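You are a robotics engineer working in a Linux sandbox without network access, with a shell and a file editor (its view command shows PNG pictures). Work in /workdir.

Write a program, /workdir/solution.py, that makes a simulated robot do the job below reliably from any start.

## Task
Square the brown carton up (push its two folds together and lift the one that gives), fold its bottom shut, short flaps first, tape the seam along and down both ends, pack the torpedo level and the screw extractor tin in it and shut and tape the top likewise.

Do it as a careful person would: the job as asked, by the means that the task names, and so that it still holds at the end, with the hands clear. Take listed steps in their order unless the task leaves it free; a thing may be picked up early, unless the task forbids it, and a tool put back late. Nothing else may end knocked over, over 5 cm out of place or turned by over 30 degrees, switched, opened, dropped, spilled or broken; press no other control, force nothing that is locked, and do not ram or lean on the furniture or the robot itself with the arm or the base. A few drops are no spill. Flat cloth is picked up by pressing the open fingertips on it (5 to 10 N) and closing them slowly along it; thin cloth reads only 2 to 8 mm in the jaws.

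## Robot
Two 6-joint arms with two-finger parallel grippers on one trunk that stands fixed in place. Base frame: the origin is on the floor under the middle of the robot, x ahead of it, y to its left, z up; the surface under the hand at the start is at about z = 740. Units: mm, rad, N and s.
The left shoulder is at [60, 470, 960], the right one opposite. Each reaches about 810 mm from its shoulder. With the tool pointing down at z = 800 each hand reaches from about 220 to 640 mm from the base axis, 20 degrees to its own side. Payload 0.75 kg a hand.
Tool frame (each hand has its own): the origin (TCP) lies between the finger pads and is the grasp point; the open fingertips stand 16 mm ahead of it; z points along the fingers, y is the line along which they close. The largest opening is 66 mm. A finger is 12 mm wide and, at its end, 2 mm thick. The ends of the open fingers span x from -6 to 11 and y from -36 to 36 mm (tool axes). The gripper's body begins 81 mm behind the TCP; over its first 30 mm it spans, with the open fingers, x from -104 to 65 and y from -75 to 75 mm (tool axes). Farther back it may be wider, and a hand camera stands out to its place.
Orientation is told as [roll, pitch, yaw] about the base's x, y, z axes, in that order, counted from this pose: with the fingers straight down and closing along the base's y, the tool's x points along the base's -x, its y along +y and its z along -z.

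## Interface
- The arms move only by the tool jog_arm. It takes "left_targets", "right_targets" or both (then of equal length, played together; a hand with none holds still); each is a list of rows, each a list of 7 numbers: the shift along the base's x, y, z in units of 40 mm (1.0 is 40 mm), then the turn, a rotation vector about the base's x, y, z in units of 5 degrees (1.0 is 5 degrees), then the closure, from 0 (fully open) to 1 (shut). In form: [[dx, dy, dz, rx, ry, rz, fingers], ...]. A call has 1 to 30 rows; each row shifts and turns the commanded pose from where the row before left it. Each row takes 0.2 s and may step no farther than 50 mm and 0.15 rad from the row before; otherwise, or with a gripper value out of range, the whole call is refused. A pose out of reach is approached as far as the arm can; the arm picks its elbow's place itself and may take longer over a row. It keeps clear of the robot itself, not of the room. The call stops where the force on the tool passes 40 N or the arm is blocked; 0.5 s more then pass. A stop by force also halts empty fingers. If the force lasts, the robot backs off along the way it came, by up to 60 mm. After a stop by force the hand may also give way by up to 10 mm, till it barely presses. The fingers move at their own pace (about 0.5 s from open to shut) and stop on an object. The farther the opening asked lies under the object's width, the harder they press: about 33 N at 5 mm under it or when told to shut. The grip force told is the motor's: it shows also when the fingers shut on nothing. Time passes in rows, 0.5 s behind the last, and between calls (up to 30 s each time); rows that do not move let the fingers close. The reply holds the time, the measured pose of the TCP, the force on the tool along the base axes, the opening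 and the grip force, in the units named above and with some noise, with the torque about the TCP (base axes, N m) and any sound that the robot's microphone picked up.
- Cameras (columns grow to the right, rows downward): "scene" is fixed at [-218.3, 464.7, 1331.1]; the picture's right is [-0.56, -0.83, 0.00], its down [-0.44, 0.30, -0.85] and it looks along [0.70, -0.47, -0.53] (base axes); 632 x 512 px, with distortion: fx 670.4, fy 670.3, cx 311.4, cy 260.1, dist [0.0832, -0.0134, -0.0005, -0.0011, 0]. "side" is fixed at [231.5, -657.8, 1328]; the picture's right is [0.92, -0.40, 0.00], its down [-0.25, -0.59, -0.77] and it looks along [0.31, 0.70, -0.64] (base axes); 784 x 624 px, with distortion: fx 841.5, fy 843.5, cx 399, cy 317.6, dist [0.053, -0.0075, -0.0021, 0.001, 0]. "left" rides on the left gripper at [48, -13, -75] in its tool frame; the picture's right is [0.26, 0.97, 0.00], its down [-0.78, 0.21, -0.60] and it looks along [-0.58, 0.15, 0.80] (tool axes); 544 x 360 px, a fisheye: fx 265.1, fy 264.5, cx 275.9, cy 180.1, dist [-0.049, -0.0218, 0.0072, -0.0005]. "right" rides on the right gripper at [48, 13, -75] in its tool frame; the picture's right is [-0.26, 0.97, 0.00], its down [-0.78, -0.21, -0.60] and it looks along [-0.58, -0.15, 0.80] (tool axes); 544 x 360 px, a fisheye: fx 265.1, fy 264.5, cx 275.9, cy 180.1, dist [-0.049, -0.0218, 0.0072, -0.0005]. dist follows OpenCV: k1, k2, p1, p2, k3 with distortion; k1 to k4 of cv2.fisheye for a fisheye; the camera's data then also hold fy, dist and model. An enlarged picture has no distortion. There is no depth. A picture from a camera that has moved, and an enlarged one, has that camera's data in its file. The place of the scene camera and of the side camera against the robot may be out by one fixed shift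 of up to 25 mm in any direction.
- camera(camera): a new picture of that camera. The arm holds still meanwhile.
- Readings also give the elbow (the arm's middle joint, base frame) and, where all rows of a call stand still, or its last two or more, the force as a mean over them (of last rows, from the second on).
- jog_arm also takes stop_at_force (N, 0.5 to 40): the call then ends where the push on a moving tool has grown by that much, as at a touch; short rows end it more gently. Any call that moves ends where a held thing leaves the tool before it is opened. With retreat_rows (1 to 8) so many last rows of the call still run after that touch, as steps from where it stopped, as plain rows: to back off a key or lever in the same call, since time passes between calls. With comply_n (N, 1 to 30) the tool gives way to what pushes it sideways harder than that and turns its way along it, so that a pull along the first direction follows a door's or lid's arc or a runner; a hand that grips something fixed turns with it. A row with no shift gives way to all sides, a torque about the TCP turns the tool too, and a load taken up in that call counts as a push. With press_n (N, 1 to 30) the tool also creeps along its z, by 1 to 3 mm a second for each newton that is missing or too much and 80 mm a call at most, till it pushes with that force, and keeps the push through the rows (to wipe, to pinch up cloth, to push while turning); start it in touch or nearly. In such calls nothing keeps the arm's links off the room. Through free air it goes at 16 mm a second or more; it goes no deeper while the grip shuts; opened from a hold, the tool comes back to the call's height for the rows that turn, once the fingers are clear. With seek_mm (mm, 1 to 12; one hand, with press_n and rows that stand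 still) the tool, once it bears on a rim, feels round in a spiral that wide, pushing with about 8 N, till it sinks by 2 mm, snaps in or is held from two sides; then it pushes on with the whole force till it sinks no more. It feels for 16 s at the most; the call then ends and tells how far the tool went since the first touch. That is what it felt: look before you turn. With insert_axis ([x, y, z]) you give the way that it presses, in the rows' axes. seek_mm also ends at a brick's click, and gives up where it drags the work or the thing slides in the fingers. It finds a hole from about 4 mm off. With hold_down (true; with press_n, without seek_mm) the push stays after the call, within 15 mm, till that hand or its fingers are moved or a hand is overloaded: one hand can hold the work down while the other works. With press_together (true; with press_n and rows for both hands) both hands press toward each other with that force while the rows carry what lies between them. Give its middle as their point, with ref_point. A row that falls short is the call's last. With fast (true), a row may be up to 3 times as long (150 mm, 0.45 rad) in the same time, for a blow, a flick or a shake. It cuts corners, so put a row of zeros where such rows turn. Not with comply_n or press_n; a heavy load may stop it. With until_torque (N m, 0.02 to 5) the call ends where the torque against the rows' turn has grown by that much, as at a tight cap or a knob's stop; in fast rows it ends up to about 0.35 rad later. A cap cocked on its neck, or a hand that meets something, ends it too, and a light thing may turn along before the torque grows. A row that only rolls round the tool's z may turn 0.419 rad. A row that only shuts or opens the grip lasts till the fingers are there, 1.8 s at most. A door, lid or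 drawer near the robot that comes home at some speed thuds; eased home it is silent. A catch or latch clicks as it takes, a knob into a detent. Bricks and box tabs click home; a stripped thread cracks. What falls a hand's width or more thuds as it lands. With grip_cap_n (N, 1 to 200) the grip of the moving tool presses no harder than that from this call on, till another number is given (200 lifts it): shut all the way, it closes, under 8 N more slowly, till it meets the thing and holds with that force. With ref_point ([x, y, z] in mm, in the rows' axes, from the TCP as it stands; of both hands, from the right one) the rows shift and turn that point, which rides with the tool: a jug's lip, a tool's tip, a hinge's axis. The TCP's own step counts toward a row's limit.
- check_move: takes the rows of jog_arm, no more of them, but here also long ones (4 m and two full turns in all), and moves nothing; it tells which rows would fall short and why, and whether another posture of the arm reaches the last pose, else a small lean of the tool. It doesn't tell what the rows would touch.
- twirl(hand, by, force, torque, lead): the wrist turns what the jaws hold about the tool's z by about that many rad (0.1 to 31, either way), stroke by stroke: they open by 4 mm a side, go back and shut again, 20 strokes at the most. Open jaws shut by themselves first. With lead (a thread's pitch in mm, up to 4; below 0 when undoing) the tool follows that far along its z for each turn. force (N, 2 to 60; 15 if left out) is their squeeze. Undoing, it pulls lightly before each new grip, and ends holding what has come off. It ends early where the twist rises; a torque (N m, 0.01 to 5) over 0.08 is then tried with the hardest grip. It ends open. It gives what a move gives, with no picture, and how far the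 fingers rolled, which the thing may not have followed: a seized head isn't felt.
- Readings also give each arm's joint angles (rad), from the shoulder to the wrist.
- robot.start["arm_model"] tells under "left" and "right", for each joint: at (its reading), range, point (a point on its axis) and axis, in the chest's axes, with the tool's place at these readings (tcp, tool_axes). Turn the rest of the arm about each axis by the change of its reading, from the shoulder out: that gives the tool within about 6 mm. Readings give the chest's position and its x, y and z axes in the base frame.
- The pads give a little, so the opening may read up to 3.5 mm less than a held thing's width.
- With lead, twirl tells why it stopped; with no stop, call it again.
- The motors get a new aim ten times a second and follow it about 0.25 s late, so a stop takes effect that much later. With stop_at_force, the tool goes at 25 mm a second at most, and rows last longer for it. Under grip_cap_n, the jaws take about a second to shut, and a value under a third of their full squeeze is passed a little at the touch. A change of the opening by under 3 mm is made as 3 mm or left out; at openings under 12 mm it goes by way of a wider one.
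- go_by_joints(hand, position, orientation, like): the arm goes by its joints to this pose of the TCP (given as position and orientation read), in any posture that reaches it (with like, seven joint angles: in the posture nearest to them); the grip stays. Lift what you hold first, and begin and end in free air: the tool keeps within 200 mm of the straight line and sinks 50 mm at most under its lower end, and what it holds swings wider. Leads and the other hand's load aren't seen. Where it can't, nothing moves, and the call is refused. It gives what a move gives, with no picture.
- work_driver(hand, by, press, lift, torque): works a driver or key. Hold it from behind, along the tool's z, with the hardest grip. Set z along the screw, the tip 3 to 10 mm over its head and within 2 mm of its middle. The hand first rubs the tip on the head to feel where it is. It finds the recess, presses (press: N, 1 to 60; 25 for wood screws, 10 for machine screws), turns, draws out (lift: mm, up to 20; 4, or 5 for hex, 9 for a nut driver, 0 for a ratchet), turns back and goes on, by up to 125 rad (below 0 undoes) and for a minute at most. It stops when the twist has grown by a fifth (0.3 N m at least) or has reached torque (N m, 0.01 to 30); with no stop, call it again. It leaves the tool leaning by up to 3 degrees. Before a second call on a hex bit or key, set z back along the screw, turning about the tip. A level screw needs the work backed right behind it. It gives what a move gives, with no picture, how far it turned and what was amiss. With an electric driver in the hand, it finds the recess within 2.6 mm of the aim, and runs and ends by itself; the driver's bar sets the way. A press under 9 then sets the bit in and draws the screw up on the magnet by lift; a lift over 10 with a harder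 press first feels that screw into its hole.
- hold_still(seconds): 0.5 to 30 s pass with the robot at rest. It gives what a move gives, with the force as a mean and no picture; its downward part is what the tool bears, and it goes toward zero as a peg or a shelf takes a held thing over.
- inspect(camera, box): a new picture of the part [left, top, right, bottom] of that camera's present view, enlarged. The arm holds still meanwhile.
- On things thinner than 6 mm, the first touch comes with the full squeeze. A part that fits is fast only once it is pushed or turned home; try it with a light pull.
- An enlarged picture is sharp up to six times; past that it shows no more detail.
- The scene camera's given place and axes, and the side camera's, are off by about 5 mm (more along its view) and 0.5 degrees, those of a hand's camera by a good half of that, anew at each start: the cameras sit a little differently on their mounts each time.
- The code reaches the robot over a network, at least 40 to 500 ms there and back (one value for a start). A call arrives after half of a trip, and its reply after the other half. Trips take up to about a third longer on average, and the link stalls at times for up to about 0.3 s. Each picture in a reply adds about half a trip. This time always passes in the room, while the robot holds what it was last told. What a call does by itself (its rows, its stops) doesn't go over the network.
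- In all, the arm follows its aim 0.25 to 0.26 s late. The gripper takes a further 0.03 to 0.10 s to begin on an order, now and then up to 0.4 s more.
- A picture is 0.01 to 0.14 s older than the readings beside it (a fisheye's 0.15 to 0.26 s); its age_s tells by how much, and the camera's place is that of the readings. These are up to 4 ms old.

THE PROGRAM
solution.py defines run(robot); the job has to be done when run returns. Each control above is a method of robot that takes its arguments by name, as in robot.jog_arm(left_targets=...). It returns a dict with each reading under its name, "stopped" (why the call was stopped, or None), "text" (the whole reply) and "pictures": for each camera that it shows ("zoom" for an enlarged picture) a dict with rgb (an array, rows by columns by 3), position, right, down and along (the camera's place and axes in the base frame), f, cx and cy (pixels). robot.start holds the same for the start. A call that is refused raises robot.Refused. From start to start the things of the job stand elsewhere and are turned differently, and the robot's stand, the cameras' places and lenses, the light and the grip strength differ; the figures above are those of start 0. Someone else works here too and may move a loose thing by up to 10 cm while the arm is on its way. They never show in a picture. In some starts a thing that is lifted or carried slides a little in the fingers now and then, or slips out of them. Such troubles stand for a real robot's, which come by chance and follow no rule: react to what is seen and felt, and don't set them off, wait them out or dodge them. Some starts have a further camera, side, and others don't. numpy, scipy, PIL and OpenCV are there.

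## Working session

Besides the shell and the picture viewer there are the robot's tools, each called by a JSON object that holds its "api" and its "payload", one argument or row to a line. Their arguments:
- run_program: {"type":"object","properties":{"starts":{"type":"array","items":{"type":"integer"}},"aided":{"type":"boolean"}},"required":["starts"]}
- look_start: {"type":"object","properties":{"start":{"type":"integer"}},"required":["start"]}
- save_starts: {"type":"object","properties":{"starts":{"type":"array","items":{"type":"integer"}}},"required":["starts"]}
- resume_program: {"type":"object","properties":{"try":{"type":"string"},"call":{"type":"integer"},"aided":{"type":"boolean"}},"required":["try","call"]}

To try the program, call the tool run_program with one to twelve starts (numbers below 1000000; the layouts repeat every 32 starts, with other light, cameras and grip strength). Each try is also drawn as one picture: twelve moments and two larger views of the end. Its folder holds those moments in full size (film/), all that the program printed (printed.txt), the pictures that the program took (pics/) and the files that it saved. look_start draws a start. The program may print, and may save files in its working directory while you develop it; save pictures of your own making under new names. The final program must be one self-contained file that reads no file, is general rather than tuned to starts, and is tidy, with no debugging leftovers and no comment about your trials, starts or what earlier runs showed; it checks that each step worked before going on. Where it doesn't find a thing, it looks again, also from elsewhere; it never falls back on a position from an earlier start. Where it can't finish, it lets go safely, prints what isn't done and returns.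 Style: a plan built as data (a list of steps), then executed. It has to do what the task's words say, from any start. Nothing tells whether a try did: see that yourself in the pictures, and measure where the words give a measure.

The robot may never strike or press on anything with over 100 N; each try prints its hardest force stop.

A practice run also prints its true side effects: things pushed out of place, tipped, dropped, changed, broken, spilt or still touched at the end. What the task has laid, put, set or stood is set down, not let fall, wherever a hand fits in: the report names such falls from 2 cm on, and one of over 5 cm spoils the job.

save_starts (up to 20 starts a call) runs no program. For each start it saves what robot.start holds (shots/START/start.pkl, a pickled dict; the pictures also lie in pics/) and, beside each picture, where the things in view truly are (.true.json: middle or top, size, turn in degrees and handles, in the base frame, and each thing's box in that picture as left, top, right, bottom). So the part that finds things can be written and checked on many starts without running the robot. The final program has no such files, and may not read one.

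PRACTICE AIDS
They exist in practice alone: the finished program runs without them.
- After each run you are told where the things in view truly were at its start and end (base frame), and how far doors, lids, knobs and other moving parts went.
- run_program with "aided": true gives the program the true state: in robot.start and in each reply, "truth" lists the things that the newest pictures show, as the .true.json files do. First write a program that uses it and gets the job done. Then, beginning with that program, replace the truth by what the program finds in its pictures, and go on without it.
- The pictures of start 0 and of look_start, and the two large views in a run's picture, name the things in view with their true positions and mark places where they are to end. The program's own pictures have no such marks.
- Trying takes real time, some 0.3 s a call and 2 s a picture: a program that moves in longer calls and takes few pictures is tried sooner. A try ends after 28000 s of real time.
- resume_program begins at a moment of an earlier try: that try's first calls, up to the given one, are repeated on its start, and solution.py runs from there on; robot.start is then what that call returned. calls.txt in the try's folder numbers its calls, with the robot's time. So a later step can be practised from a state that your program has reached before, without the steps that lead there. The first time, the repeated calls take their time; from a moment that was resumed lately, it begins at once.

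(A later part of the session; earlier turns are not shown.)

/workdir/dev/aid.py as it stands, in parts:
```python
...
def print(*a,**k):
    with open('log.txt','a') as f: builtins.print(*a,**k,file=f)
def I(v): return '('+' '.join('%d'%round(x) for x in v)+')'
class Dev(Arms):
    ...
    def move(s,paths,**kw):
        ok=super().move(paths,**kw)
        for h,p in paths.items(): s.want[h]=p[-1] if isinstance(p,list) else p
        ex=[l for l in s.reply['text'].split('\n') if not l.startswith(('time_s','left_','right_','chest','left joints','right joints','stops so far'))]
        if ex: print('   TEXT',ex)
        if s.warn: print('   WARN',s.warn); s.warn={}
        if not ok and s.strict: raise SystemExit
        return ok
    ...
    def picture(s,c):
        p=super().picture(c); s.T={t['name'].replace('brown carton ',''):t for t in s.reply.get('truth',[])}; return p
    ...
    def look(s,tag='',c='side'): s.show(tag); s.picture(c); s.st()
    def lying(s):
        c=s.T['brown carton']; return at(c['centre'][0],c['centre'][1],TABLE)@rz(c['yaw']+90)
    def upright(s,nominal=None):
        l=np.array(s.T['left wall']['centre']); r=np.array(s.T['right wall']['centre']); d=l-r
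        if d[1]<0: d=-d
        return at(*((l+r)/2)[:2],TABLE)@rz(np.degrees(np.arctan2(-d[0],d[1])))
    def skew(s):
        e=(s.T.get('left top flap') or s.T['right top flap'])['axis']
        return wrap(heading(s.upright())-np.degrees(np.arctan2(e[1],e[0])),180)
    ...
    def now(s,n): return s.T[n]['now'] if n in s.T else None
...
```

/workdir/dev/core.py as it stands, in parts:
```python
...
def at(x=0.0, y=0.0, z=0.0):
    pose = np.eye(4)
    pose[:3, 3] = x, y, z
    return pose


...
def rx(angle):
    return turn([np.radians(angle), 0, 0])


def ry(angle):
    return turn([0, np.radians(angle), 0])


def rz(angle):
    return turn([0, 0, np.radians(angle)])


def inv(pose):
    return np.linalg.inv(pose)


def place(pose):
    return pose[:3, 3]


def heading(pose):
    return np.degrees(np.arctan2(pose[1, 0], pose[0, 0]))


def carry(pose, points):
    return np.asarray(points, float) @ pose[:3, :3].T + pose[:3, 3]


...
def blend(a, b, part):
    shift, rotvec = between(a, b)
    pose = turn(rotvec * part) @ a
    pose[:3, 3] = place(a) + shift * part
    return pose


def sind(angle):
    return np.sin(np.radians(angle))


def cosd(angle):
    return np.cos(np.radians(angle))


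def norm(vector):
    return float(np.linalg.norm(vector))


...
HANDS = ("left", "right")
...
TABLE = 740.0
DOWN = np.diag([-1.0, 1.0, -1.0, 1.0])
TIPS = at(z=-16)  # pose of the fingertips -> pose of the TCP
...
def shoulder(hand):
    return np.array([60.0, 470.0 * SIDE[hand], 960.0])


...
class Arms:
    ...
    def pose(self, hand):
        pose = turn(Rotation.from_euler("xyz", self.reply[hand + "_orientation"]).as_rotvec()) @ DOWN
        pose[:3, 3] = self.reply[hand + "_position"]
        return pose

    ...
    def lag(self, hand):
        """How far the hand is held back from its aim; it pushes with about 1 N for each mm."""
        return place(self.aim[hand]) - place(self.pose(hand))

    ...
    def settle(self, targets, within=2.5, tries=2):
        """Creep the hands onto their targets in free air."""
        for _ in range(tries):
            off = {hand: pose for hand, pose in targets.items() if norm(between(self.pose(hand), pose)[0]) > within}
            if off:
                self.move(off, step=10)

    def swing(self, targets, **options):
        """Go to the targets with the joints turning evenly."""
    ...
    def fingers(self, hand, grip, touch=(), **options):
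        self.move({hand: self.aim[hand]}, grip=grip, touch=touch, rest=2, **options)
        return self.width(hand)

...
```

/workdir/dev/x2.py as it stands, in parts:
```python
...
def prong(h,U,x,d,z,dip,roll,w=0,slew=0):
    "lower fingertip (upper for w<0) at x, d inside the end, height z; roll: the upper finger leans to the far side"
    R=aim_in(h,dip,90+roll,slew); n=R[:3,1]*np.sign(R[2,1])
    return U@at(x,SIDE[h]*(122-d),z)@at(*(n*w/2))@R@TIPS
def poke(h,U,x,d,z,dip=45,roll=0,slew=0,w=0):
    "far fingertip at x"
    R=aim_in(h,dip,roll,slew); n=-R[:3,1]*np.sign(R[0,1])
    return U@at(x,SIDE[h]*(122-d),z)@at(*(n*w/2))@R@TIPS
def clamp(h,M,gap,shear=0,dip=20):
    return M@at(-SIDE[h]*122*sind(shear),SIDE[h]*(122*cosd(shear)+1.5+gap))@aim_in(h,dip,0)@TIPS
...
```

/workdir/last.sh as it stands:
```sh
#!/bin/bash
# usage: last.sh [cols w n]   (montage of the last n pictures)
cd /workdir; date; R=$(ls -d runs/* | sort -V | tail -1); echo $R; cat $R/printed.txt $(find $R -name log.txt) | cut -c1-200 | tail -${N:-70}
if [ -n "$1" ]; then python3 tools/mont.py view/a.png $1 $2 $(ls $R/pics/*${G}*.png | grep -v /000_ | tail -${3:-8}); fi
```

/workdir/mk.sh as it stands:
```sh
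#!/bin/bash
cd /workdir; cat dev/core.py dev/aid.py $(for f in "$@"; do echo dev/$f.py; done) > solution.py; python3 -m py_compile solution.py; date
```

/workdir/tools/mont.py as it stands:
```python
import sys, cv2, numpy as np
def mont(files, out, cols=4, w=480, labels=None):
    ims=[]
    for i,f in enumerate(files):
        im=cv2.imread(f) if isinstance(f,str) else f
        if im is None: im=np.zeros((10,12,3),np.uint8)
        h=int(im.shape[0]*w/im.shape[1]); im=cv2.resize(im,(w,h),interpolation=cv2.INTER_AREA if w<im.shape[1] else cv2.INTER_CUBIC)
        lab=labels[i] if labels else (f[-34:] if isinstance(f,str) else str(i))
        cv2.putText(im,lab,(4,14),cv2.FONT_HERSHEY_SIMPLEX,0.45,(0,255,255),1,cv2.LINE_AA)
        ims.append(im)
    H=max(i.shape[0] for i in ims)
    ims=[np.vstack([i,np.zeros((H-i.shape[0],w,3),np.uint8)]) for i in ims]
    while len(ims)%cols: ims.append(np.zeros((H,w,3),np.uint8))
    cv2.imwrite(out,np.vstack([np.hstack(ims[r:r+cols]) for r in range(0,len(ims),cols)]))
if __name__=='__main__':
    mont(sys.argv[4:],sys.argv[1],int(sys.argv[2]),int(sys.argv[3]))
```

View /workdir/view/a.png

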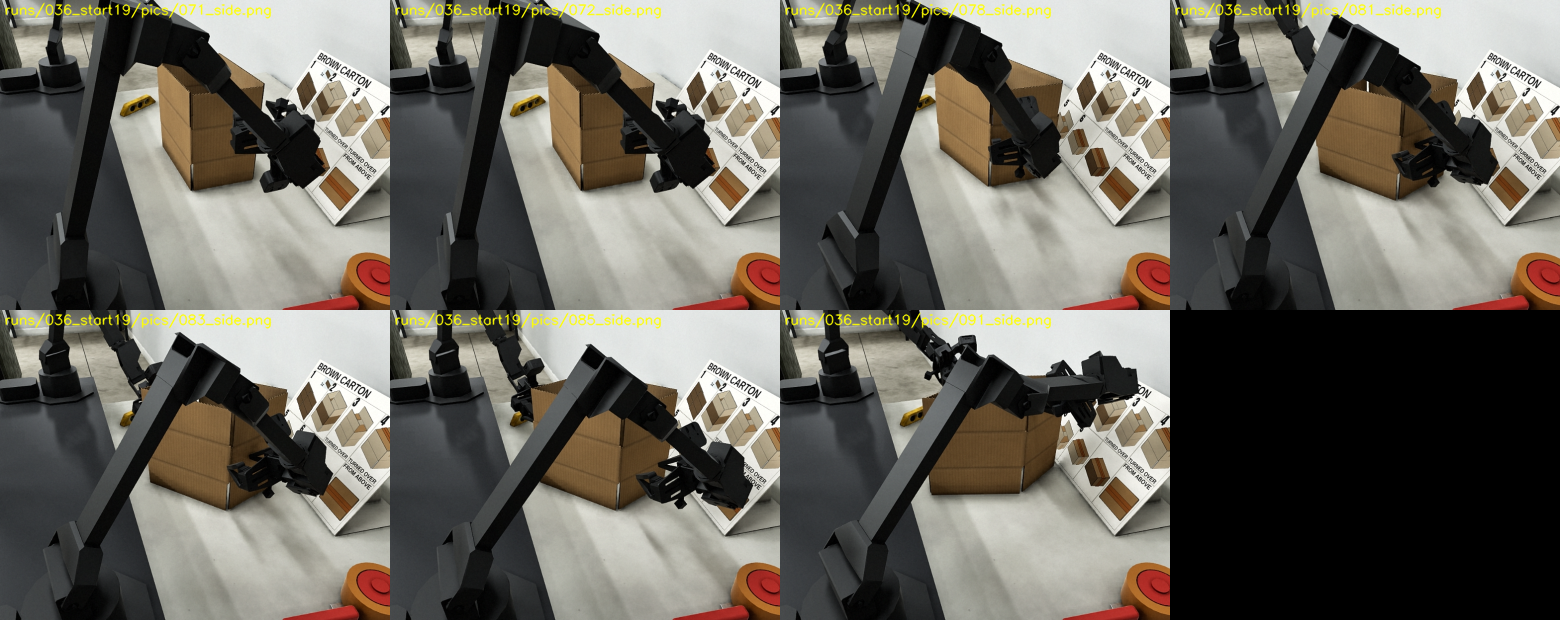

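```bash
cd /workdir && cat runs/032_start19/log.txt | cut -c1-170; cat runs/025_start19/log.txt | cut -c1-170 | tail -14; cat runs/019_start19/log.txt | cut -c1-170 | tail -14; python3 -c "
from PIL import Image
a=Image.open('runs/036_start19/pics/078_side.png').crop((300,60,700,420)).resize((800,720)); b=Image.open('runs/036_start19/pics/085_side.png').crop((280,100,680,460)).resize((800,720))
m=Image.new('RGB',(1600,720)); m.paste(a,(0,0)); m.paste(b,(800,0)); m.save('view/a.png')"
```

```text
flap t=8/8 | r (443 -268 768) e (-3 -2 -3) (0 0 0) F (-1 -1 28) w 0.0 
flap t=9/9 | r (443 -268 768) e (-2 -2 0) (0 0 0) F (-2 -2 32) w 0.0 
  d 15 moved 1.5 Ft -12.1 Fz 28.8 [356.0, -142.0, 742.0] -91.0
  d 30 moved 19.8 Ft -10.9 Fz 24.5 [356.0, -142.0, 742.0] -91.0
  d 45 moved 35.7 Ft -10.1 Fz 23.8 [338.0, -111.0, 746.0] -89.0
  d 30 moved 35.7 Ft 6.3 Fz 16.9 [338.0, -111.0, 746.0] -89.0
  d 15 moved 24.1 Ft 8.6 Fz 15.7 [338.0, -111.0, 746.0] -89.0
  d 0 moved 8.4 Ft 7.4 Fz 13.4 [354.0, -134.0, 746.0] -91.0
wall t=30/31 | r (347 -258 768) e (-2 -3 -2) (0 0 0) F (2 -1 27) w 0.0 
wall t=32/33 | r (347 -258 768) e (-2 -3 0) (0 0 0) F (-1 -4 34) w 0.0 
  d 15 moved 7.8 Ft -9.5 Fz 27.9 [367.0, -134.0, 742.0] -97.0
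  d 30 moved 23.3 Ft -9.4 Fz 22.6 [367.0, -134.0, 742.0] -97.0
  d 45 moved 37.4 Ft -9.8 Fz 21.3 [348.0, -100.0, 746.0] -98.0
  d 30 moved 36.3 Ft 9.2 Fz 15.9 [348.0, -100.0, 746.0] -98.0
  d 15 moved 20.1 Ft 7.6 Fz 12.2 [348.0, -100.0, 746.0] -98.0
  d 0 moved 5.0 Ft 6.0 Fz 11.0 [364.0, -128.0, 746.0] -97.0
table t=53/54 | r (536 -332 756) e (-5 -1 -5) (0 1 0) F (-8 -4 27) w 0.0 
table t=54/55 | r (536 -332 756) e (-5 -1 0) (0 1 0) F (-14 -6 34) w 0.0 
   TEXT ['stopped in row 6 (right hand): the force on the tool passed its limit at 45 N (the readings are from after the stop); the commanded pose is now the measured one
shut t=72/10 | l (334 169 767) e (0 0 -2) (0 0 0) F (6 -7 10) w 21.3 
set t=79/18 | l (298 372 770) e (-2 2 1) (0 0 0) F (3 -1 3) w 21.3 
beside t=90/30 | l (366 56 850) e (-1 1 0) (0 0 0) F (-7 6 7) w 66.1 | r (354 -276 851) e (-2 -1 1) (0 1 0) F (-7 0 7) w 66.1 
   carton (361 -110 742) yaw -92.0 tilt 0 wall 84.2 bottom LRFB 0 0 0 0 top LRFB 0 0 ? 0
squeeze t=92/33 | l (375 28 850) e (10 11 0) (0 0 1) F (-12 29 10) w 66.1 | r (366 -249 850) e (9 -11 0) (1 0 -3) F (-6 -23 7) w 66.1 
   carton (371 -112 742) yaw -92.0 tilt 0 wall 88.8 bottom LRFB 0 0 0 0 top LRFB 0 0 ? 0
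up t=94/38 | l (380 28 933) e (15 11 -12) (1 1 2) F (10 14 -11) w 65.5 | r (369 -248 946) e (13 -11 2) (1 0 -3) F (10 -20 -9) w 66.1 
   carton (376 -115 832) yaw -92.0 tilt 4 wall 85.9 bottom LRFB 0 0 0 0 top LRFB 0 0 ? 0
turned t=98/45 | l (431 116 938) e (9 9 -7) (1 0 2) F (-5 16 -7) w 66.1 | r (435 -163 940) e (13 -16 -5) (-1 -1 -2) F (-9 -22 3) w 65.5 
   carton (331 -29 935) yaw -86.0 tilt 91 wall 87.6 bottom LRFB 0 0 0 0 top LRFB 0 0 0 0
down t=101/50 | l (434 117 884) e (12 9 12) (0 1 3) F (-10 20 18) w 66.1 | r (435 -162 870) e (13 -14 -2) (-1 0 -2) F (-8 -22 10) w 65.5 
   carton (332 -23 876) yaw -86.0 tilt 90 wall 83.4 bottom LRFB 0 0 0 0 top LRFB 0 0 -1 2
clear t=104/55 | l (424 198 1003) e (2 -1 1) (0 0 0) F (-2 -2 -7) w 66.1 | r (425 -239 1003) e (3 1 1) (0 0 0) F (-2 2 -7) w 66.1 
   carton (328 -22 876) yaw -86.0 tilt 90 wall 83.3 bottom LRFB 0 0 0 0 top LRFB 0 0 0 1
15 t=81/31 | l (377 17 857) e (12 15 -13) (1 1 3) F (5 17 -8) w 66.1 | r (369 -260 869) e (13 -14 -1) (-1 1 -4) F (9 -25 -12) w 65.8 
    wall 91.0 bottom LRFB 0 0 0 0 top LRFB 0 0 ? 0
30 t=82/34 | l (376 18 860) e (12 16 -25) (2 2 3) F (10 12 -15) w 65.5 | r (369 -259 885) e (13 -13 0) (-1 2 -4) F (10 -21 -10) w 65.8 
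    wall 87.3 bottom LRFB 0 0 0 0 top LRFB 0 0 ? 0
50 t=84/38 | l (377 18 879) e (12 16 -26) (2 2 3) F (8 15 -15) w 65.2 | r (370 -259 906) e (14 -13 1) (-1 2 -4) F (10 -22 -7) w 65.8 
    wall 86.4 bottom LRFB 0 0 0 0 top LRFB 0 0 ? 0
100 t=86/43 | l (381 17 928) e (16 15 -27) (2 2 3) F (8 16 -14) w 65.2 | r (372 -259 958) e (15 -13 3) (-1 2 -4) F (10 -23 -5) w 65.8 
   carton [378.0, -129.0, 826.0] yaw -92.0 tilt 7 wall 84.6 bottom LRFB 0 0 0 0 top LRFB 0 0 ? 0
   carton [377.0, -129.0, 826.0] yaw -92.0 tilt 6 wall 85.0 bottom LRFB 0 0 0 0 top LRFB 0 0 ? 0
turned t=96/59 | l (460 12 923) e (13 17 -7) (2 0 2) F (-13 26 4) w 66.1 | r (454 -268 933) e (7 -13 3) (-1 0 -1) F (-10 -18 4) w 65.8 
   carton [346.0, -136.0, 919.0] yaw -90.0 tilt 88 wall 92.3 bottom LRFB 0 0 0 0 top LRFB 0 0 0 0
down t=98/65 | l (463 10 884) e (16 15 12) (0 1 3) F (-8 19 13) w 65.8 | r (454 -269 877) e (7 -15 5) (-1 1 -1) F (-11 -17 6) w 65.8 
   carton [347.0, -137.0, 879.0] yaw -91.0 tilt 90 wall 93.4 bottom LRFB 0 0 0 0 top LRFB 0 0 0 1
   carton [342.0, -134.0, 876.0] yaw -91.0 tilt 90 wall 92.0 bottom LRFB 0 0 0 0 top LRFB 0 0 0 0
```

View /workdir/view/a.png

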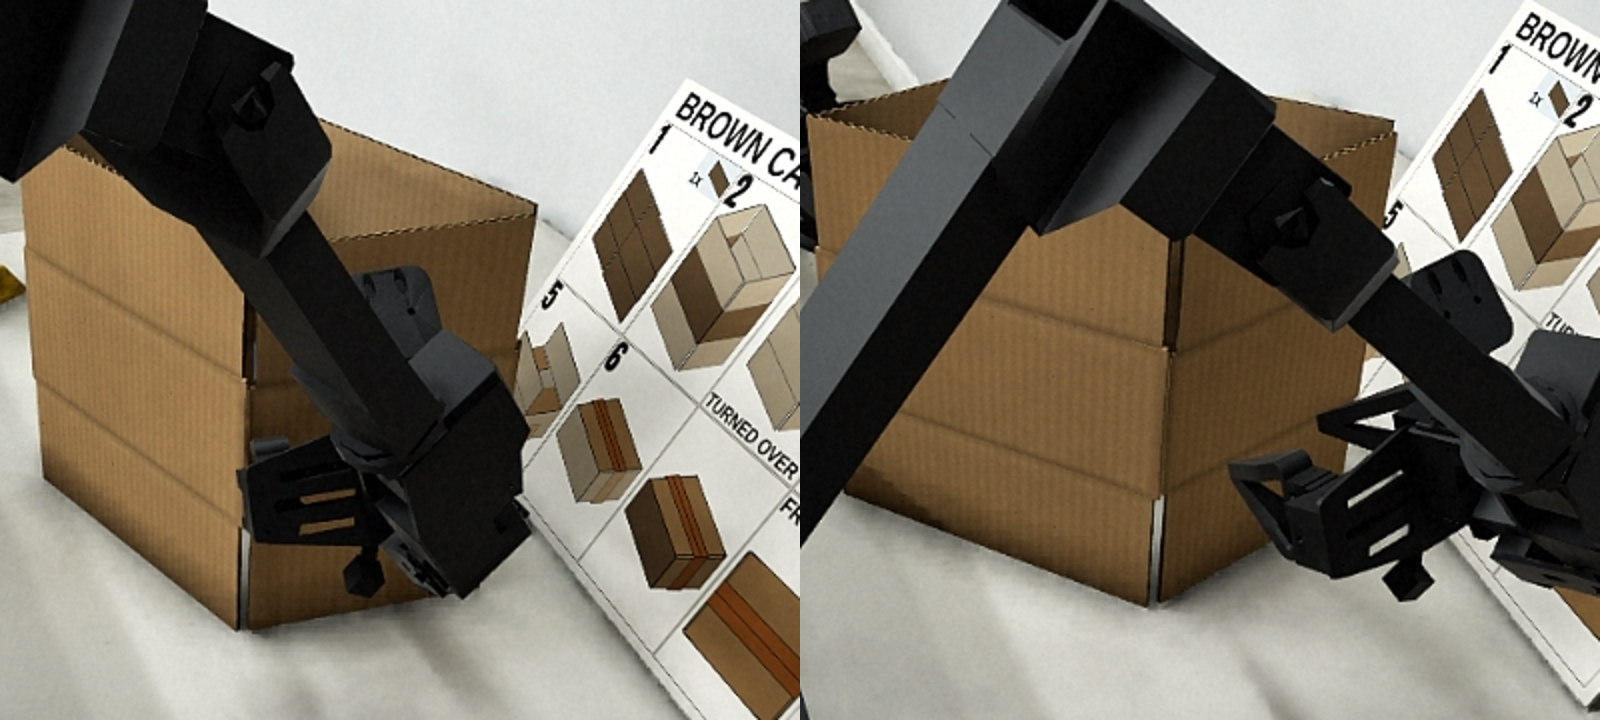

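```bash
cd /workdir && cat > dev/x3.py <<'E'
def main(b):
    h='right'; b.strict=False
    for a,c,w,deep in ((0,0,0,5),(-30,0,0,5),(25,0,0,5),(25,0,0,14),(0,30,0,5),(0,30,66,5),(0,0,66,5),(-30,0,66,5),(25,0,66,5),(-55,90,0,5)):
        b.picture('side'); C=b.lying(); p=carry(C,[0,-85,12])
        r=p-shoulder(h); r[2]=0; r/=norm(r); t=np.array([-r[1],r[0],0])
        R=rz(np.degrees(np.arctan2(r[1],r[0])))@ry(a)@(rz(c) if c==90 else rx(c))@DOWN
        n=R[:3,1]*np.sign(R[2,1]) if c==30 else np.zeros(3)
        P=lambda d,up=0:at(*(p+t*d+n*w/2))@at(z=up)@R@TIPS
        b.swing({h:P(0,50)},grip=1-w/66); b.move({h:P(0,12)},step=10); b.settle({h:P(0,12)})
        b.move({h:P(0,-deep)},step=5,touch=[h],rest=2); b.picture('side'); c0=carry(b.lying(),[0,-85,0]); z0=place(b.pose(h)); l0=b.lag(h)[2]; f0=b.reply[h+'_force'][2]
        b.move({h:P(30,-deep)},step=8,touch=[h],rest=2); b.picture('side'); c1=carry(b.lying(),[0,-85,0]); z1=place(b.pose(h)); f1=b.reply[h+'_force']
        b.move({h:P(-5,-deep)},step=8,touch=[h],rest=2); b.picture('side'); c2=carry(b.lying(),[0,-85,0]); z2=place(b.pose(h)); f2=b.reply[h+'_force']
        print(a,c,w,deep,'lag %.0f Fz %.0f %.0f %.0f Ft %.0f %.0f hand %.0f %.0f carton %.0f %.0f'%(l0,f0,f1[2],f2[2],np.dot(f1,t),np.dot(f2,t),(z1-z0)@t,(z2-z1)@t,(c1-c0)@t,(c2-c1)@t))
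        b.move({h:P(0,70)},step=20)
E
./mk.sh x2 x3
```

```text
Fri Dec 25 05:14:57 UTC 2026
```

{"api": "run_program", "payload": {
  "starts": [19],
  "aided": true
}}

```text
start 19: the program ran to its end; ended at 130 s after 108 calls; force stops 2, the hardest at 40 N; side effects: none; picture: runs/037_start19/film.png
truly, at the start (base frame, mm): brown carton middle [356.0, -142.0, 742.0], turned -91.0 degrees; torpedo level middle [343.0, 150.0, 759.0], turned -143.0 degrees; brown carton inside top [311.0, -141.0, 828.0], turned -91.0 degrees; screw extractor tin middle [520.0, 143.0, 755.0], turned -100.0 degrees; brown carton left wall middle [357.0, -106.0, 749.0], turned to 2.0 degrees (shut 90.0, open 0.0); brown carton left bottom flap middle [267.0, -105.0, 749.0], turned to 0.0 degrees (shut 90.0, open 0.0); brown carton front bottom flap middle [262.0, -140.0, 742.0], turned to 0.0 degrees (shut 90.0, open 0.0); brown carton left top flap middle [447.0, -108.0, 749.0], turned to 0.0 degrees (shut 90.0, open 0.0); brown carton front top flap middle [450.0, -143.0, 742.0], turned to 0.0 degrees (shut 90.0, open 0.0); brown carton back wall middle [353.0, -311.0, 752.0], turned to 178.0 degrees (shut 90.0, open 0.0); brown carton back bottom flap middle [259.0, -310.0, 752.0], turned to 0.0 degrees (shut 90.0, open 0.0); brown carton back top flap middle [447.0, -313.0, 752.0], turned to 0.0 degrees (shut 90.0, open 0.0); brown carton right wall middle [352.0, -347.0, 745.0], turned to 2.0 degrees (shut 90.0, open 0.0); brown carton right bottom flap middle [263.0, -345.0, 745.0], turned to -0.0 degrees (shut 90.0, open 0.0); brown carton right top flap middle [442.0, -348.0, 745.0], turned to -0.0 degrees (shut 90.0, open 0.0)
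truly, at the end (base frame, mm): brown carton middle [374.0, -124.0, 742.0], turned -85.0 degrees; torpedo level middle [343.0, 150.0, 759.0], turned -143.0 degrees; brown carton inside top [330.0, -128.0, 828.0], turned -85.0 degrees; screw extractor tin middle [520.0, 143.0, 755.0], turned -100.0 degrees; brown carton back wall middle [390.0, -293.0, 752.0], turned to 178.0 degrees (shut 90.0, open 0.0); brown carton back bottom flap middle [296.0, -302.0, 751.0], turned to 0.4 degrees (shut 90.0, open 0.0); brown carton right wall middle [393.0, -329.0, 745.0], turned to 2.0 degrees (shut 90.0, open 0.0); brown carton right bottom flap middle [303.0, -337.0, 745.0], turned to -0.1 degrees (shut 90.0, open 0.0); brown carton back top flap middle [483.0, -285.0, 752.0], turned to 0.0 degrees (shut 90.0, open 0.0); brown carton front bottom flap middle [281.0, -133.0, 742.0], turned to 0.1 degrees (shut 90.0, open 0.0); brown carton right top flap middle [483.0, -320.0, 745.0], turned to 0.0 degrees (shut 90.0, open 0.0); brown carton left wall middle [371.0, -89.0, 749.0], turned to 2.0 degrees (shut 90.0, open 0.0); brown carton front top flap middle [468.0, -116.0, 742.0], turned to 0.1 degrees (shut 90.0, open 0.0); brown carton left bottom flap middle [282.0, -97.0, 749.0], turned to 0.0 degrees (shut 90.0, open 0.0); brown carton left top flap middle [461.0, -81.0, 749.0], turned to 0.0 degrees (shut 90.0, open 0.0); red tape gun middle [518.0, -537.0, 769.0], turned -8.0 degrees
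truly, parts that move: brown carton left wall turns from 90 (shut) to 0 (open) degrees: 2 at the start, 2 to 2 on the way, 2 at the end; brown carton left bottom flap turns from 90 (shut) to 0 (open) degrees: 0 at the start, 0 to 0 on the way, 0 at the end; brown carton front bottom flap turns from 90 (shut) to 0 (open) degrees: 0 at the start, 0 to 0.1 on the way, 0.1 at the end; brown carton left top flap turns from 90 (shut) to 0 (open) degrees: 0 at the start, 0 to 0 on the way, 0 at the end; brown carton front top flap turns from 90 (shut) to 0 (open) degrees: 0 at the start, 0 to 0.1 on the way, 0.1 at the end; brown carton back wall turns from 90 (shut) to 0 (open) degrees: 178 at the start, 178 to 178 on the way, 178 at the end; brown carton back bottom flap turns from 90 (shut) to 0 (open) degrees: 0 at the start, 0 to 0.5 on the way, 0.4 at the end; brown carton back top flap turns from 90 (shut) to 0 (open) degrees: 0 at the start, 0 to 0 on the way, 0 at the end
```

```bash
cd /workdir && ./last.sh
```

```text
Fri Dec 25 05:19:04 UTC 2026
runs/037_start19
0 0 0 5 lag -5 Fz 16 13 9 Ft -6 6 hand 25 -23 carton 26 -24
   WARN {'right limit': '(39 19 137 -180 6 -180)', 'right jump': '(39 17 137 180 4 -180)(39 19 137 -180 6 -180)'}
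-30 0 0 5 lag -7 Fz 19 12 7 Ft -6 6 hand 25 -27 carton 23 -25
   WARN {'right limit': '(39 7 136 -180 -7 180)', 'right jump': '(39 15 137 -9 -2 9)(39 11 137 -177 -2 177)'}
25 0 0 5 lag -8 Fz 20 19 14 Ft -6 6 hand 20 -17 carton 20 -16
   TEXT ['stopped in row 8 (right hand): the force on the tool passed its limit at 40 N (the readings are from after the stop); the commanded pose is now the measured one']
25 0 0 14 lag 0 Fz 1 28 24 Ft -9 8 hand 14 -9 carton 15 -8
0 30 0 5 lag -5 Fz 11 0 8 Ft -6 6 hand 27 -29 carton 27 -29
0 30 66 5 lag -6 Fz 15 2 10 Ft -6 6 hand 26 -27 carton 26 -26
0 0 66 5 lag -6 Fz 21 12 10 Ft -5 6 hand 27 -24 carton 26 -24
   WARN {'right limit': '(39 21 133 180 4 -180)', 'right jump': '(39 19 133 -179 2 179)(39 21 133 180 4 -180)'}
-30 0 66 5 lag -7 Fz 17 14 4 Ft -5 5 hand 25 -27 carton 22 -23
   WARN {'right jump': '(38 13 133 -178 -4 178)(39 10 132 -180 -8 -180)', 'right limit': '(39 10 132 -180 -8 -180)'}
25 0 66 5 lag -10 Fz 20 20 14 Ft -7 9 hand 19 -14 carton 19 -13
   TEXT ['right hand out of reach, approached as far as the arm can: row 1 (row 1: joint 4 at its end (1 is at the shoulder); short by 22.0 mm and 0.105 rad)']
   WARN {'right limit': '(38 21 146 -180 42 90)'}
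   TEXT ['right hand out of reach, approached as far as the arm can: row 3 (row 3: joint 4 at its end (1 is at the shoulder); short by 9.0 mm and 0.017 rad)']
   WARN {'right limit': '(38 31 144 -180 50 90)'}
   TEXT ['right hand out of reach, approached as far as the arm can: row 3 (row 3: joint 4 at its end (1 is at the shoulder); short by 7.0 mm and 0.017 rad)']
   WARN {'right limit': '(38 31 144 -180 50 90)'}
   TEXT ['right hand out of reach, approached as far as the arm can: row 1 (row 1: joint 4 at its end (1 is at the shoulder); short by 6.0 mm and 0.017 rad)']
   WARN {'right limit': '(38 31 144 -180 50 90)'}
   TEXT ['right hand out of reach, approached as far as the arm can: row 3 (row 3: joint 4 at its end (1 is at the shoulder); short by 4.0 mm and 0.017 rad)']
   WARN {'right limit': '(38 35 143 -180 53 90)'}
   TEXT ['stopped in row 4 (right hand): the force on the tool passed its limit at 40 N (the readings are from after the stop); the commanded pose is now the measured one']
   WARN {'right limit': '(43 33 144 -174 52 89)'}
   TEXT ['right hand out of reach, approached as far as the arm can: row 2 (row 2: joint 4 at its end (1 is at the shoulder); short by 6.0 mm and 0.017 rad)']
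   WARN {'right limit': '(37 35 143 179 53 90)', 'right jump': '(39 34 143 -179 53 90)(37 35 143 179 53 90)'}
-55 90 0 5 lag 0 Fz 16 3 31 Ft 3 5 hand 7 -1 carton 6 0
   TEXT ['right hand out of reach, approached as far as the arm can: row 2 (row 2: joint 4 at its end (1 is at the shoulder); short by 10.0 mm and 0.017 rad)']
   WARN {'right limit': '(38 16 147 -180 38 90)'}
```

```bash
cd /workdir && cat > dev/x3.py <<'E'
def main(b):
    b.picture('side'); U=b.upright(); k=b.skew(); M0=U@rz(-k)@at(z=140)
    def both(L,**kw): return b.move({h:[clamp(h,*l) for l in L] for h in HANDS},**kw)
    def tell(tag):
        b.picture('side'); N=inv(M0)
        print(tag,'wall',b.now('left wall'),'skew %.1f'%b.skew(),*[f"{h} wall {I(carry(N,b.T[h+' wall']['centre']))} tips {I(carry(N@b.pose(h),[0,0,16]))} F {I(b.reply[h+'_force'])}" for h in HANDS])
    tell('start')
    b.swing({h:clamp(h,M0,45,k) for h in HANDS},grip=0); tell('swung')
    both([(M0,20,k)]); b.settle({h:clamp(h,M0,20,k) for h in HANDS}); tell(20)
    for g in (10,6,3,0,-3,-6,-10):
        both([(M0,g,k)],step=4,touch=HANDS); tell(g)
        if g in (6,0): b.picture('right'); b.picture('left')
E
./mk.sh x2 x3
```

```text
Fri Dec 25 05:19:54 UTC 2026
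```

{"api": "resume_program", "payload": {
  "try": "025_start19",
  "call": 53,
  "aided": true
}}

```text
start 19: the program ran to its end; ended at 125 s after 25 calls; force stops 0; side effects: pa carton right is still touched; pa carton left is still touched; picture: runs/038_start19/film.png
truly, at the start (base frame, mm): brown carton middle [356.0, -142.0, 742.0], turned -91.0 degrees; torpedo level middle [343.0, 150.0, 759.0], turned -143.0 degrees; brown carton inside top [311.0, -141.0, 828.0], turned -91.0 degrees; screw extractor tin middle [520.0, 143.0, 755.0], turned -100.0 degrees; brown carton left wall middle [357.0, -106.0, 749.0], turned to 2.0 degrees (shut 90.0, open 0.0); brown carton left bottom flap middle [267.0, -105.0, 749.0], turned to 0.0 degrees (shut 90.0, open 0.0); brown carton front bottom flap middle [262.0, -140.0, 742.0], turned to 0.0 degrees (shut 90.0, open 0.0); brown carton left top flap middle [447.0, -108.0, 749.0], turned to 0.0 degrees (shut 90.0, open 0.0); brown carton front top flap middle [450.0, -143.0, 742.0], turned to 0.0 degrees (shut 90.0, open 0.0); brown carton back wall middle [353.0, -311.0, 752.0], turned to 178.0 degrees (shut 90.0, open 0.0); brown carton back bottom flap middle [259.0, -310.0, 752.0], turned to 0.0 degrees (shut 90.0, open 0.0); brown carton back top flap middle [447.0, -313.0, 752.0], turned to 0.0 degrees (shut 90.0, open 0.0); brown carton right wall middle [352.0, -347.0, 745.0], turned to 2.0 degrees (shut 90.0, open 0.0); brown carton right bottom flap middle [263.0, -345.0, 745.0], turned to -0.0 degrees (shut 90.0, open 0.0); brown carton right top flap middle [442.0, -348.0, 745.0], turned to -0.0 degrees (shut 90.0, open 0.0)
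truly, at the end (base frame, mm): brown carton middle [341.0, -26.0, 876.0], turned -72.0 degrees; torpedo level middle [300.0, 372.0, 759.0], turned -149.0 degrees; screw extractor tin middle [520.0, 143.0, 755.0], turned -100.0 degrees; brown carton left wall middle [390.0, 86.0, 876.0], turned to 68.3 degrees (shut 90.0, open 0.0); brown carton right wall middle [465.0, -146.0, 876.0], turned to 68.3 degrees (shut 90.0, open 0.0); brown carton right bottom flap middle [465.0, -146.0, 966.0], turned to 0.0 degrees (shut 90.0, open 0.0); brown carton left bottom flap middle [390.0, 86.0, 966.0], turned to 0.0 degrees (shut 90.0, open 0.0); brown carton left top flap middle [390.0, 86.0, 787.0], turned to 0.0 degrees (shut 90.0, open 0.0); brown carton right top flap middle [465.0, -146.0, 787.0], turned to -0.0 degrees (shut 90.0, open 0.0); brown carton back wall middle [514.0, -34.0, 876.0], turned to 111.7 degrees (shut 90.0, open 0.0); brown carton front bottom flap middle [341.0, -25.0, 970.0], turned to 0.4 degrees (shut 90.0, open 0.0); brown carton front top flap middle [341.0, -25.0, 783.0], turned to 0.3 degrees (shut 90.0, open 0.0); brown carton back bottom flap middle [514.0, -34.0, 970.0], turned to 0.0 degrees (shut 90.0, open 0.0); brown carton back top flap middle [513.0, -35.0, 783.0], turned to 0.6 degrees (shut 90.0, open 0.0); leaflet middle [717.0, -166.0, 873.0], turned -95.0 degrees; red tape gun middle [518.0, -537.0, 769.0], turned -8.0 degrees
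truly, parts that move: brown carton left wall turns from 90 (shut) to 0 (open) degrees: 2 at the start, 2 to 83.3 on the way, 68.3 at the end; brown carton left bottom flap turns from 90 (shut) to 0 (open) degrees: 0 at the start, 0 to 0 on the way, 0 at the end; brown carton front bottom flap turns from 90 (shut) to 0 (open) degrees: 0 at the start, 0 to 0.4 on the way, 0.4 at the end; brown carton left top flap turns from 90 (shut) to 0 (open) degrees: 0 at the start, 0 to 0 on the way, 0 at the end; brown carton front top flap turns from 90 (shut) to 0 (open) degrees: 0 at the start, 0 to 0.4 on the way, 0.3 at the end; brown carton back wall turns from 90 (shut) to 0 (open) degrees: 178 at the start, 96.7 to 178 on the way, 111.7 at the end; brown carton back bottom flap turns from 90 (shut) to 0 (open) degrees: 0 at the start, 0 to 0 on the way, 0 at the end; brown carton back top flap turns from 90 (shut) to 0 (open) degrees: 0 at the start, 0 to 0.6 on the way, 0.6 at the end
```

```bash
cd /workdir && G=t. ./last.sh; R=$(ls -d runs/* | sort -V | tail -1); python3 tools/mont.py view/a.png 2 760 $(ls $R/pics/*left.png $R/pics/*right.png | sort | tail -4)
```

```text
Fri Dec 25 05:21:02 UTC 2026
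runs/038_start19
start wall 83.3 skew 6.2 left wall (-13 121 -4) tips (-1 209 123) F (-2 -1 -8) right wall (13 -121 -4) tips (20 -196 124) F (-3 1 -8)
swung wall 83.3 skew 6.2 left wall (-13 121 -4) tips (-13 170 11) F (-1 2 4) right wall (13 -121 -4) tips (10 -170 10) F (3 0 4)
20 wall 83.3 skew 6.2 left wall (-13 121 -4) tips (-13 142 0) F (-9 6 4) right wall (13 -121 -4) tips (13 -144 -1) F (-10 -4 5)
10 wall 83.3 skew 6.2 left wall (-13 121 -4) tips (-13 133 -1) F (-9 4 5) right wall (13 -121 -4) tips (13 -132 -1) F (-10 -4 4)
6 wall 83.3 skew 6.2 left wall (-13 121 -4) tips (-13 129 0) F (-10 6 4) right wall (13 -121 -4) tips (14 -128 0) F (-11 -5 5)
3 wall 83.3 skew 6.2 left wall (-13 121 -4) tips (-14 126 0) F (-9 6 4) right wall (13 -121 -4) tips (13 -125 0) F (-10 -5 4)
0 wall 83.1 skew 6.7 left wall (-13 120 -4) tips (-13 123 0) F (-9 7 4) right wall (13 -122 -4) tips (14 -122 0) F (-9 -5 4)
-3 wall 83.0 skew 7.0 left wall (-14 119 -4) tips (-13 122 -1) F (-10 8 4) right wall (13 -124 -4) tips (14 -120 -1) F (-10 -6 4)
-6 wall 74.2 skew 15.5 left wall (-25 115 -4) tips (-12 118 -1) F (-10 8 5) right wall (38 -120 -4) tips (14 -117 0) F (-10 -6 5)
-10 wall 68.3 skew 21.3 left wall (-31 111 -4) tips (-13 114 -1) F (-9 7 5) right wall (56 -117 -4) tips (14 -113 -1) F (-10 -6 5)
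```

View /workdir/view/a.png

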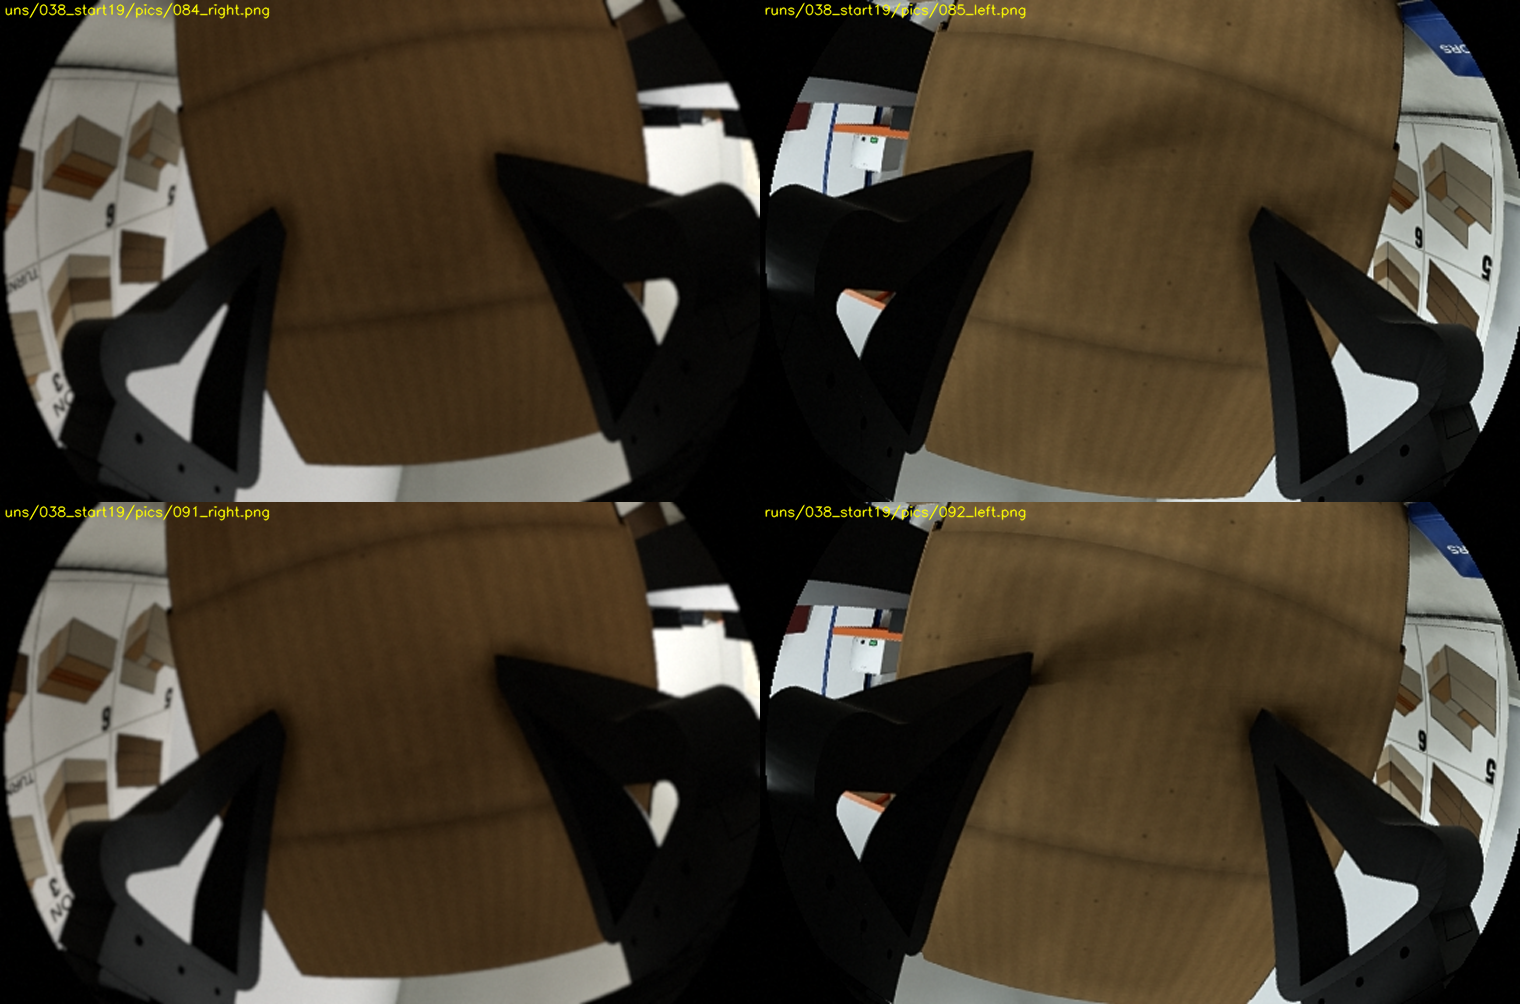

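```bash
cd /workdir && python3 - <<'E'
s=open('dev/x2.py').read()
a=s.index('def clamp'); 
s=s[:a]+'''def near(b,nominal):
    "frame from the near long wall"
    if 'front wall' not in b.T and 'brown carton' not in b.T: return nominal
    c=b.T['brown carton']; w=b.T.get('back wall'); U=b.upright(nominal)
    p=min((t['centre'] for t in (c,w) if t),key=lambda p:p[0])
    return at(p[0],p[1],TABLE)@rz(heading(U))@at(85)
def close(b,U0,U1,zh):
    h='right'; g='left'
    def nip(U,z): return poke(g,U,-85,75,zh+z,60,0)
    b.swing({g:nip(U0,125)},grip=0); b.settle({g:nip(U0,125)})
    b.move({g:nip(U0,62)},step=15); b.fingers(g,1); b.look('nipped')
    b.move({g:[nip(blend(U0,U1,t),62) for t in (.25,.5,.75,1)]},step=15); b.look('dragged')
    U=near(b,U1)@at(z=zh)
    def fork(L,**kw): return b.move({h:[prong(h,U,*l) for l in L]},grip=1-abs(L[-1][5])/66,**kw)
    T={h:prong(h,U,-59,-40,58,30,-40,66)}
    b.swing(T,grip=0); b.settle(T)
    fork([(-59,-5,56,30,-40,66),(-59,22,45,30,-40,66)],step=10,touch=[h]); b.look('half')
    fork([(-59,30,20,30,-40,66),(-59,30,-16,30,-40,66)],step=10,touch=[h]); b.look('forked')
    b.fingers(g,0.3); U=near(b,U1)@at(z=zh)
    def P(x,d,z): return prong(g,U,x,d,z,30,-20,0,-22)
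    b.move({g:[poke(g,U,-85,30,125,55,0),poke(g,U,-60,-45,110,40,30,-22)]})
    b.move({g:P(-30,-25,72)},grip=1); b.settle({g:P(-30,-25,72)})
    b.move({g:[P(-30,-5,70),P(-25,18,62),P(0,35,45),P(24,42,20),P(24,36,-22)]},step=10,touch=[g]); b.look('pinned')
    fork([(-59,30,-8,30,-10,66)],step=10,touch=[h])
    fork([(-59,30,-8,30,15,52)],step=10,touch=[h]); b.look('rolled')
    fork([(-44,48,34,45,5,-62)],step=8,touch=[h])
    fork([(-42,40,30,60,0,-66)],step=8,touch=[h]); b.look('slid')
    fork([(-38,40,15,60,0,-66),(-40,40,-16,60,0,-66)],step=8,touch=[h]); b.look('near flat')
    U=near(b,U1)@at(z=zh)
    def arc(a,r=68,down=0,roll=0,w=0): return poke(g,U,85-r*sind(a)+6*cosd(a),85,4+r*cosd(a)+4*sind(a)-down,42,roll,-22,w)
    b.move({g:[P(24,30,30),poke(g,U,40,-45,75,35,45,-22),poke(g,U,125,-35,75,40,15,-22),arc(-22)]}); b.look('behind')
    b.move({g:[arc(a) for a in range(0,76,15)]+[arc(90,60),arc(90,55,8,-20)]},step=10,touch=[g]); b.look('far flat')
    b.move({g:arc(90,55,8,-20,66)},step=10,touch=[g],grip=0)
    b.move({g:arc(90,55,16,0,66)},step=10,touch=[g]); b.look('both flat')
    fork([(-40,40,30,60,0,-66),(-45,-50,85,55,0,-66)],step=15); b.look('off')
'''
open('dev/x2.py','w').write(s)
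E
cat > dev/x3.py <<'E'
def main(b):
    b.picture('side'); M1=at(390,-90,740)@rz(20); U=near(b,at(415,-26,740))
    b.move({'right':at(0,-110,40)@b.aim['right']})
    close(b,U,M1,183)
    b.picture('scene')
E
./mk.sh x2 x3; python3 tools/fake.py; rm -f log.txt
```

```text
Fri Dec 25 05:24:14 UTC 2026
nipped     t=  8 | l  71..85      1..21     56..94    -47..53    483..523  | r  82..90      0..0      91..95     38..48    468..493 
dragged    t= 10 | l  69..84      2..19     52..54    -41..-4    487..529  | r                                                      
half       t= 17 | l                                                       | r  91..112     3..61     79..94    -70..32    386..464 
forked     t= 19 | l                                                       | r 112..116    61..64     73..78    -78..-69   368..383 
pinned     t= 29 | l  69..112     2..84     40..54    -44..-4    383..529  | r                                                      
rolled     t= 33 | l                                                       | r 109..115    63..64     73..74    -74..-19   370..397 
slid       t= 37 | l                                                       | r 100..108    32..61     68..73    -19..-8    400..431 
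near flat  t= 39 | l                                                       | r 100..104    32..34     61..67    -13..-9    417..430 
behind     t= 43 | l  52..105    43..82     43..62    -71..-34   414..567  | r                                                      
far flat   t= 48 | l  54..76     43..50     44..61    -96..-66   510..564  | r                                                      
both flat  t= 51 | l  78..85     51..54     39..43   -100..-79   481..503  | r                                                      
off        t= 54 | l                                                       | r  94..103    32..34     63..83    -17..-8    421..452 
```

{"api": "resume_program", "payload": {
  "try": "025_start19",
  "call": 53,
  "aided": true
}}

```text
start 19: the program ran to its end; ended at 174 s after 40 calls; force stops 0; side effects: none; picture: runs/039_start19/film.png
truly, at the start (base frame, mm): brown carton middle [356.0, -142.0, 742.0], turned -91.0 degrees; torpedo level middle [343.0, 150.0, 759.0], turned -143.0 degrees; brown carton inside top [311.0, -141.0, 828.0], turned -91.0 degrees; screw extractor tin middle [520.0, 143.0, 755.0], turned -100.0 degrees; brown carton left wall middle [357.0, -106.0, 749.0], turned to 2.0 degrees (shut 90.0, open 0.0); brown carton left bottom flap middle [267.0, -105.0, 749.0], turned to 0.0 degrees (shut 90.0, open 0.0); brown carton front bottom flap middle [262.0, -140.0, 742.0], turned to 0.0 degrees (shut 90.0, open 0.0); brown carton left top flap middle [447.0, -108.0, 749.0], turned to 0.0 degrees (shut 90.0, open 0.0); brown carton front top flap middle [450.0, -143.0, 742.0], turned to 0.0 degrees (shut 90.0, open 0.0); brown carton back wall middle [353.0, -311.0, 752.0],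 turned to 178.0 degrees (shut 90.0, open 0.0); brown carton back bottom flap middle [259.0, -310.0, 752.0], turned to 0.0 degrees (shut 90.0, open 0.0); brown carton back top flap middle [447.0, -313.0, 752.0], turned to 0.0 degrees (shut 90.0, open 0.0); brown carton right wall middle [352.0, -347.0, 745.0], turned to 2.0 degrees (shut 90.0, open 0.0); brown carton right bottom flap middle [263.0, -345.0, 745.0], turned to -0.0 degrees (shut 90.0, open 0.0); brown carton right top flap middle [442.0, -348.0, 745.0], turned to -0.0 degrees (shut 90.0, open 0.0)
truly, at the end (base frame, mm): brown carton middle [515.0, -293.0, 876.0], turned 18.0 degrees; torpedo level middle [300.0, 372.0, 759.0], turned -149.0 degrees; screw extractor tin middle [520.0, 143.0, 755.0], turned -100.0 degrees; brown carton front bottom flap middle [515.0, -295.0, 970.0], turned to -2.5 degrees (shut 90.0, open 0.0); brown carton back bottom flap middle [526.0, -121.0, 970.0], turned to 1.1 degrees (shut 90.0, open 0.0); brown carton back wall middle [526.0, -120.0, 876.0], turned to 112.5 degrees (shut 90.0, open 0.0); brown carton left bottom flap middle [413.0, -244.0, 966.0], turned to 11.7 degrees (shut 90.0, open 0.0); brown carton left wall middle [405.0, -244.0, 876.0], turned to 67.5 degrees (shut 90.0, open 0.0); brown carton back top flap middle [526.0, -120.0, 783.0], turned to 0.3 degrees (shut 90.0, open 0.0); brown carton right bottom flap middle [636.0, -169.0, 966.0], turned to 0.6 degrees (shut 90.0, open 0.0); brown carton left top flap middle [405.0, -244.0, 787.0], turned to -0.1 degrees (shut 90.0, open 0.0); brown carton right wall middle [636.0, -169.0, 876.0], turned to 67.5 degrees (shut 90.0, open 0.0); brown carton front top flap middle [515.0, -292.0, 783.0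], turned to 0.9 degrees (shut 90.0, open 0.0); brown carton right top flap middle [635.0, -169.0, 787.0], turned to 1.5 degrees (shut 90.0, open 0.0); red tape gun middle [518.0, -537.0, 769.0], turned -8.0 degrees; leaflet middle [734.0, -165.0, 873.0], turned -95.0 degrees
truly, parts that move: brown carton left wall turns from 90 (shut) to 0 (open) degrees: 2 at the start, 2 to 124.8 on the way, 67.5 at the end; brown carton left bottom flap turns from 90 (shut) to 0 (open) degrees: 0 at the start, -2 to 55.9 on the way, 11.7 at the end; brown carton front bottom flap turns from 90 (shut) to 0 (open) degrees: 0 at the start, -6.6 to 0.6 on the way, -2.5 at the end; brown carton left top flap turns from 90 (shut) to 0 (open) degrees: 0 at the start, -0.1 to 0 on the way, -0.1 at the end; brown carton front top flap turns from 90 (shut) to 0 (open) degrees: 0 at the start, -5.4 to 1 on the way, 0.9 at the end; brown carton back wall turns from 90 (shut) to 0 (open) degrees: 178 at the start, 55.2 to 178 on the way, 112.5 at the end; brown carton back bottom flap turns from 90 (shut) to 0 (open) degrees: 0 at the start, -0.8 to 1.4 on the way, 1.1 at the end; brown carton back top flap turns from 90 (shut) to 0 (open) degrees: 0 at the start, -0.7 to 6.8 on the way, 0.3 at the end
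```

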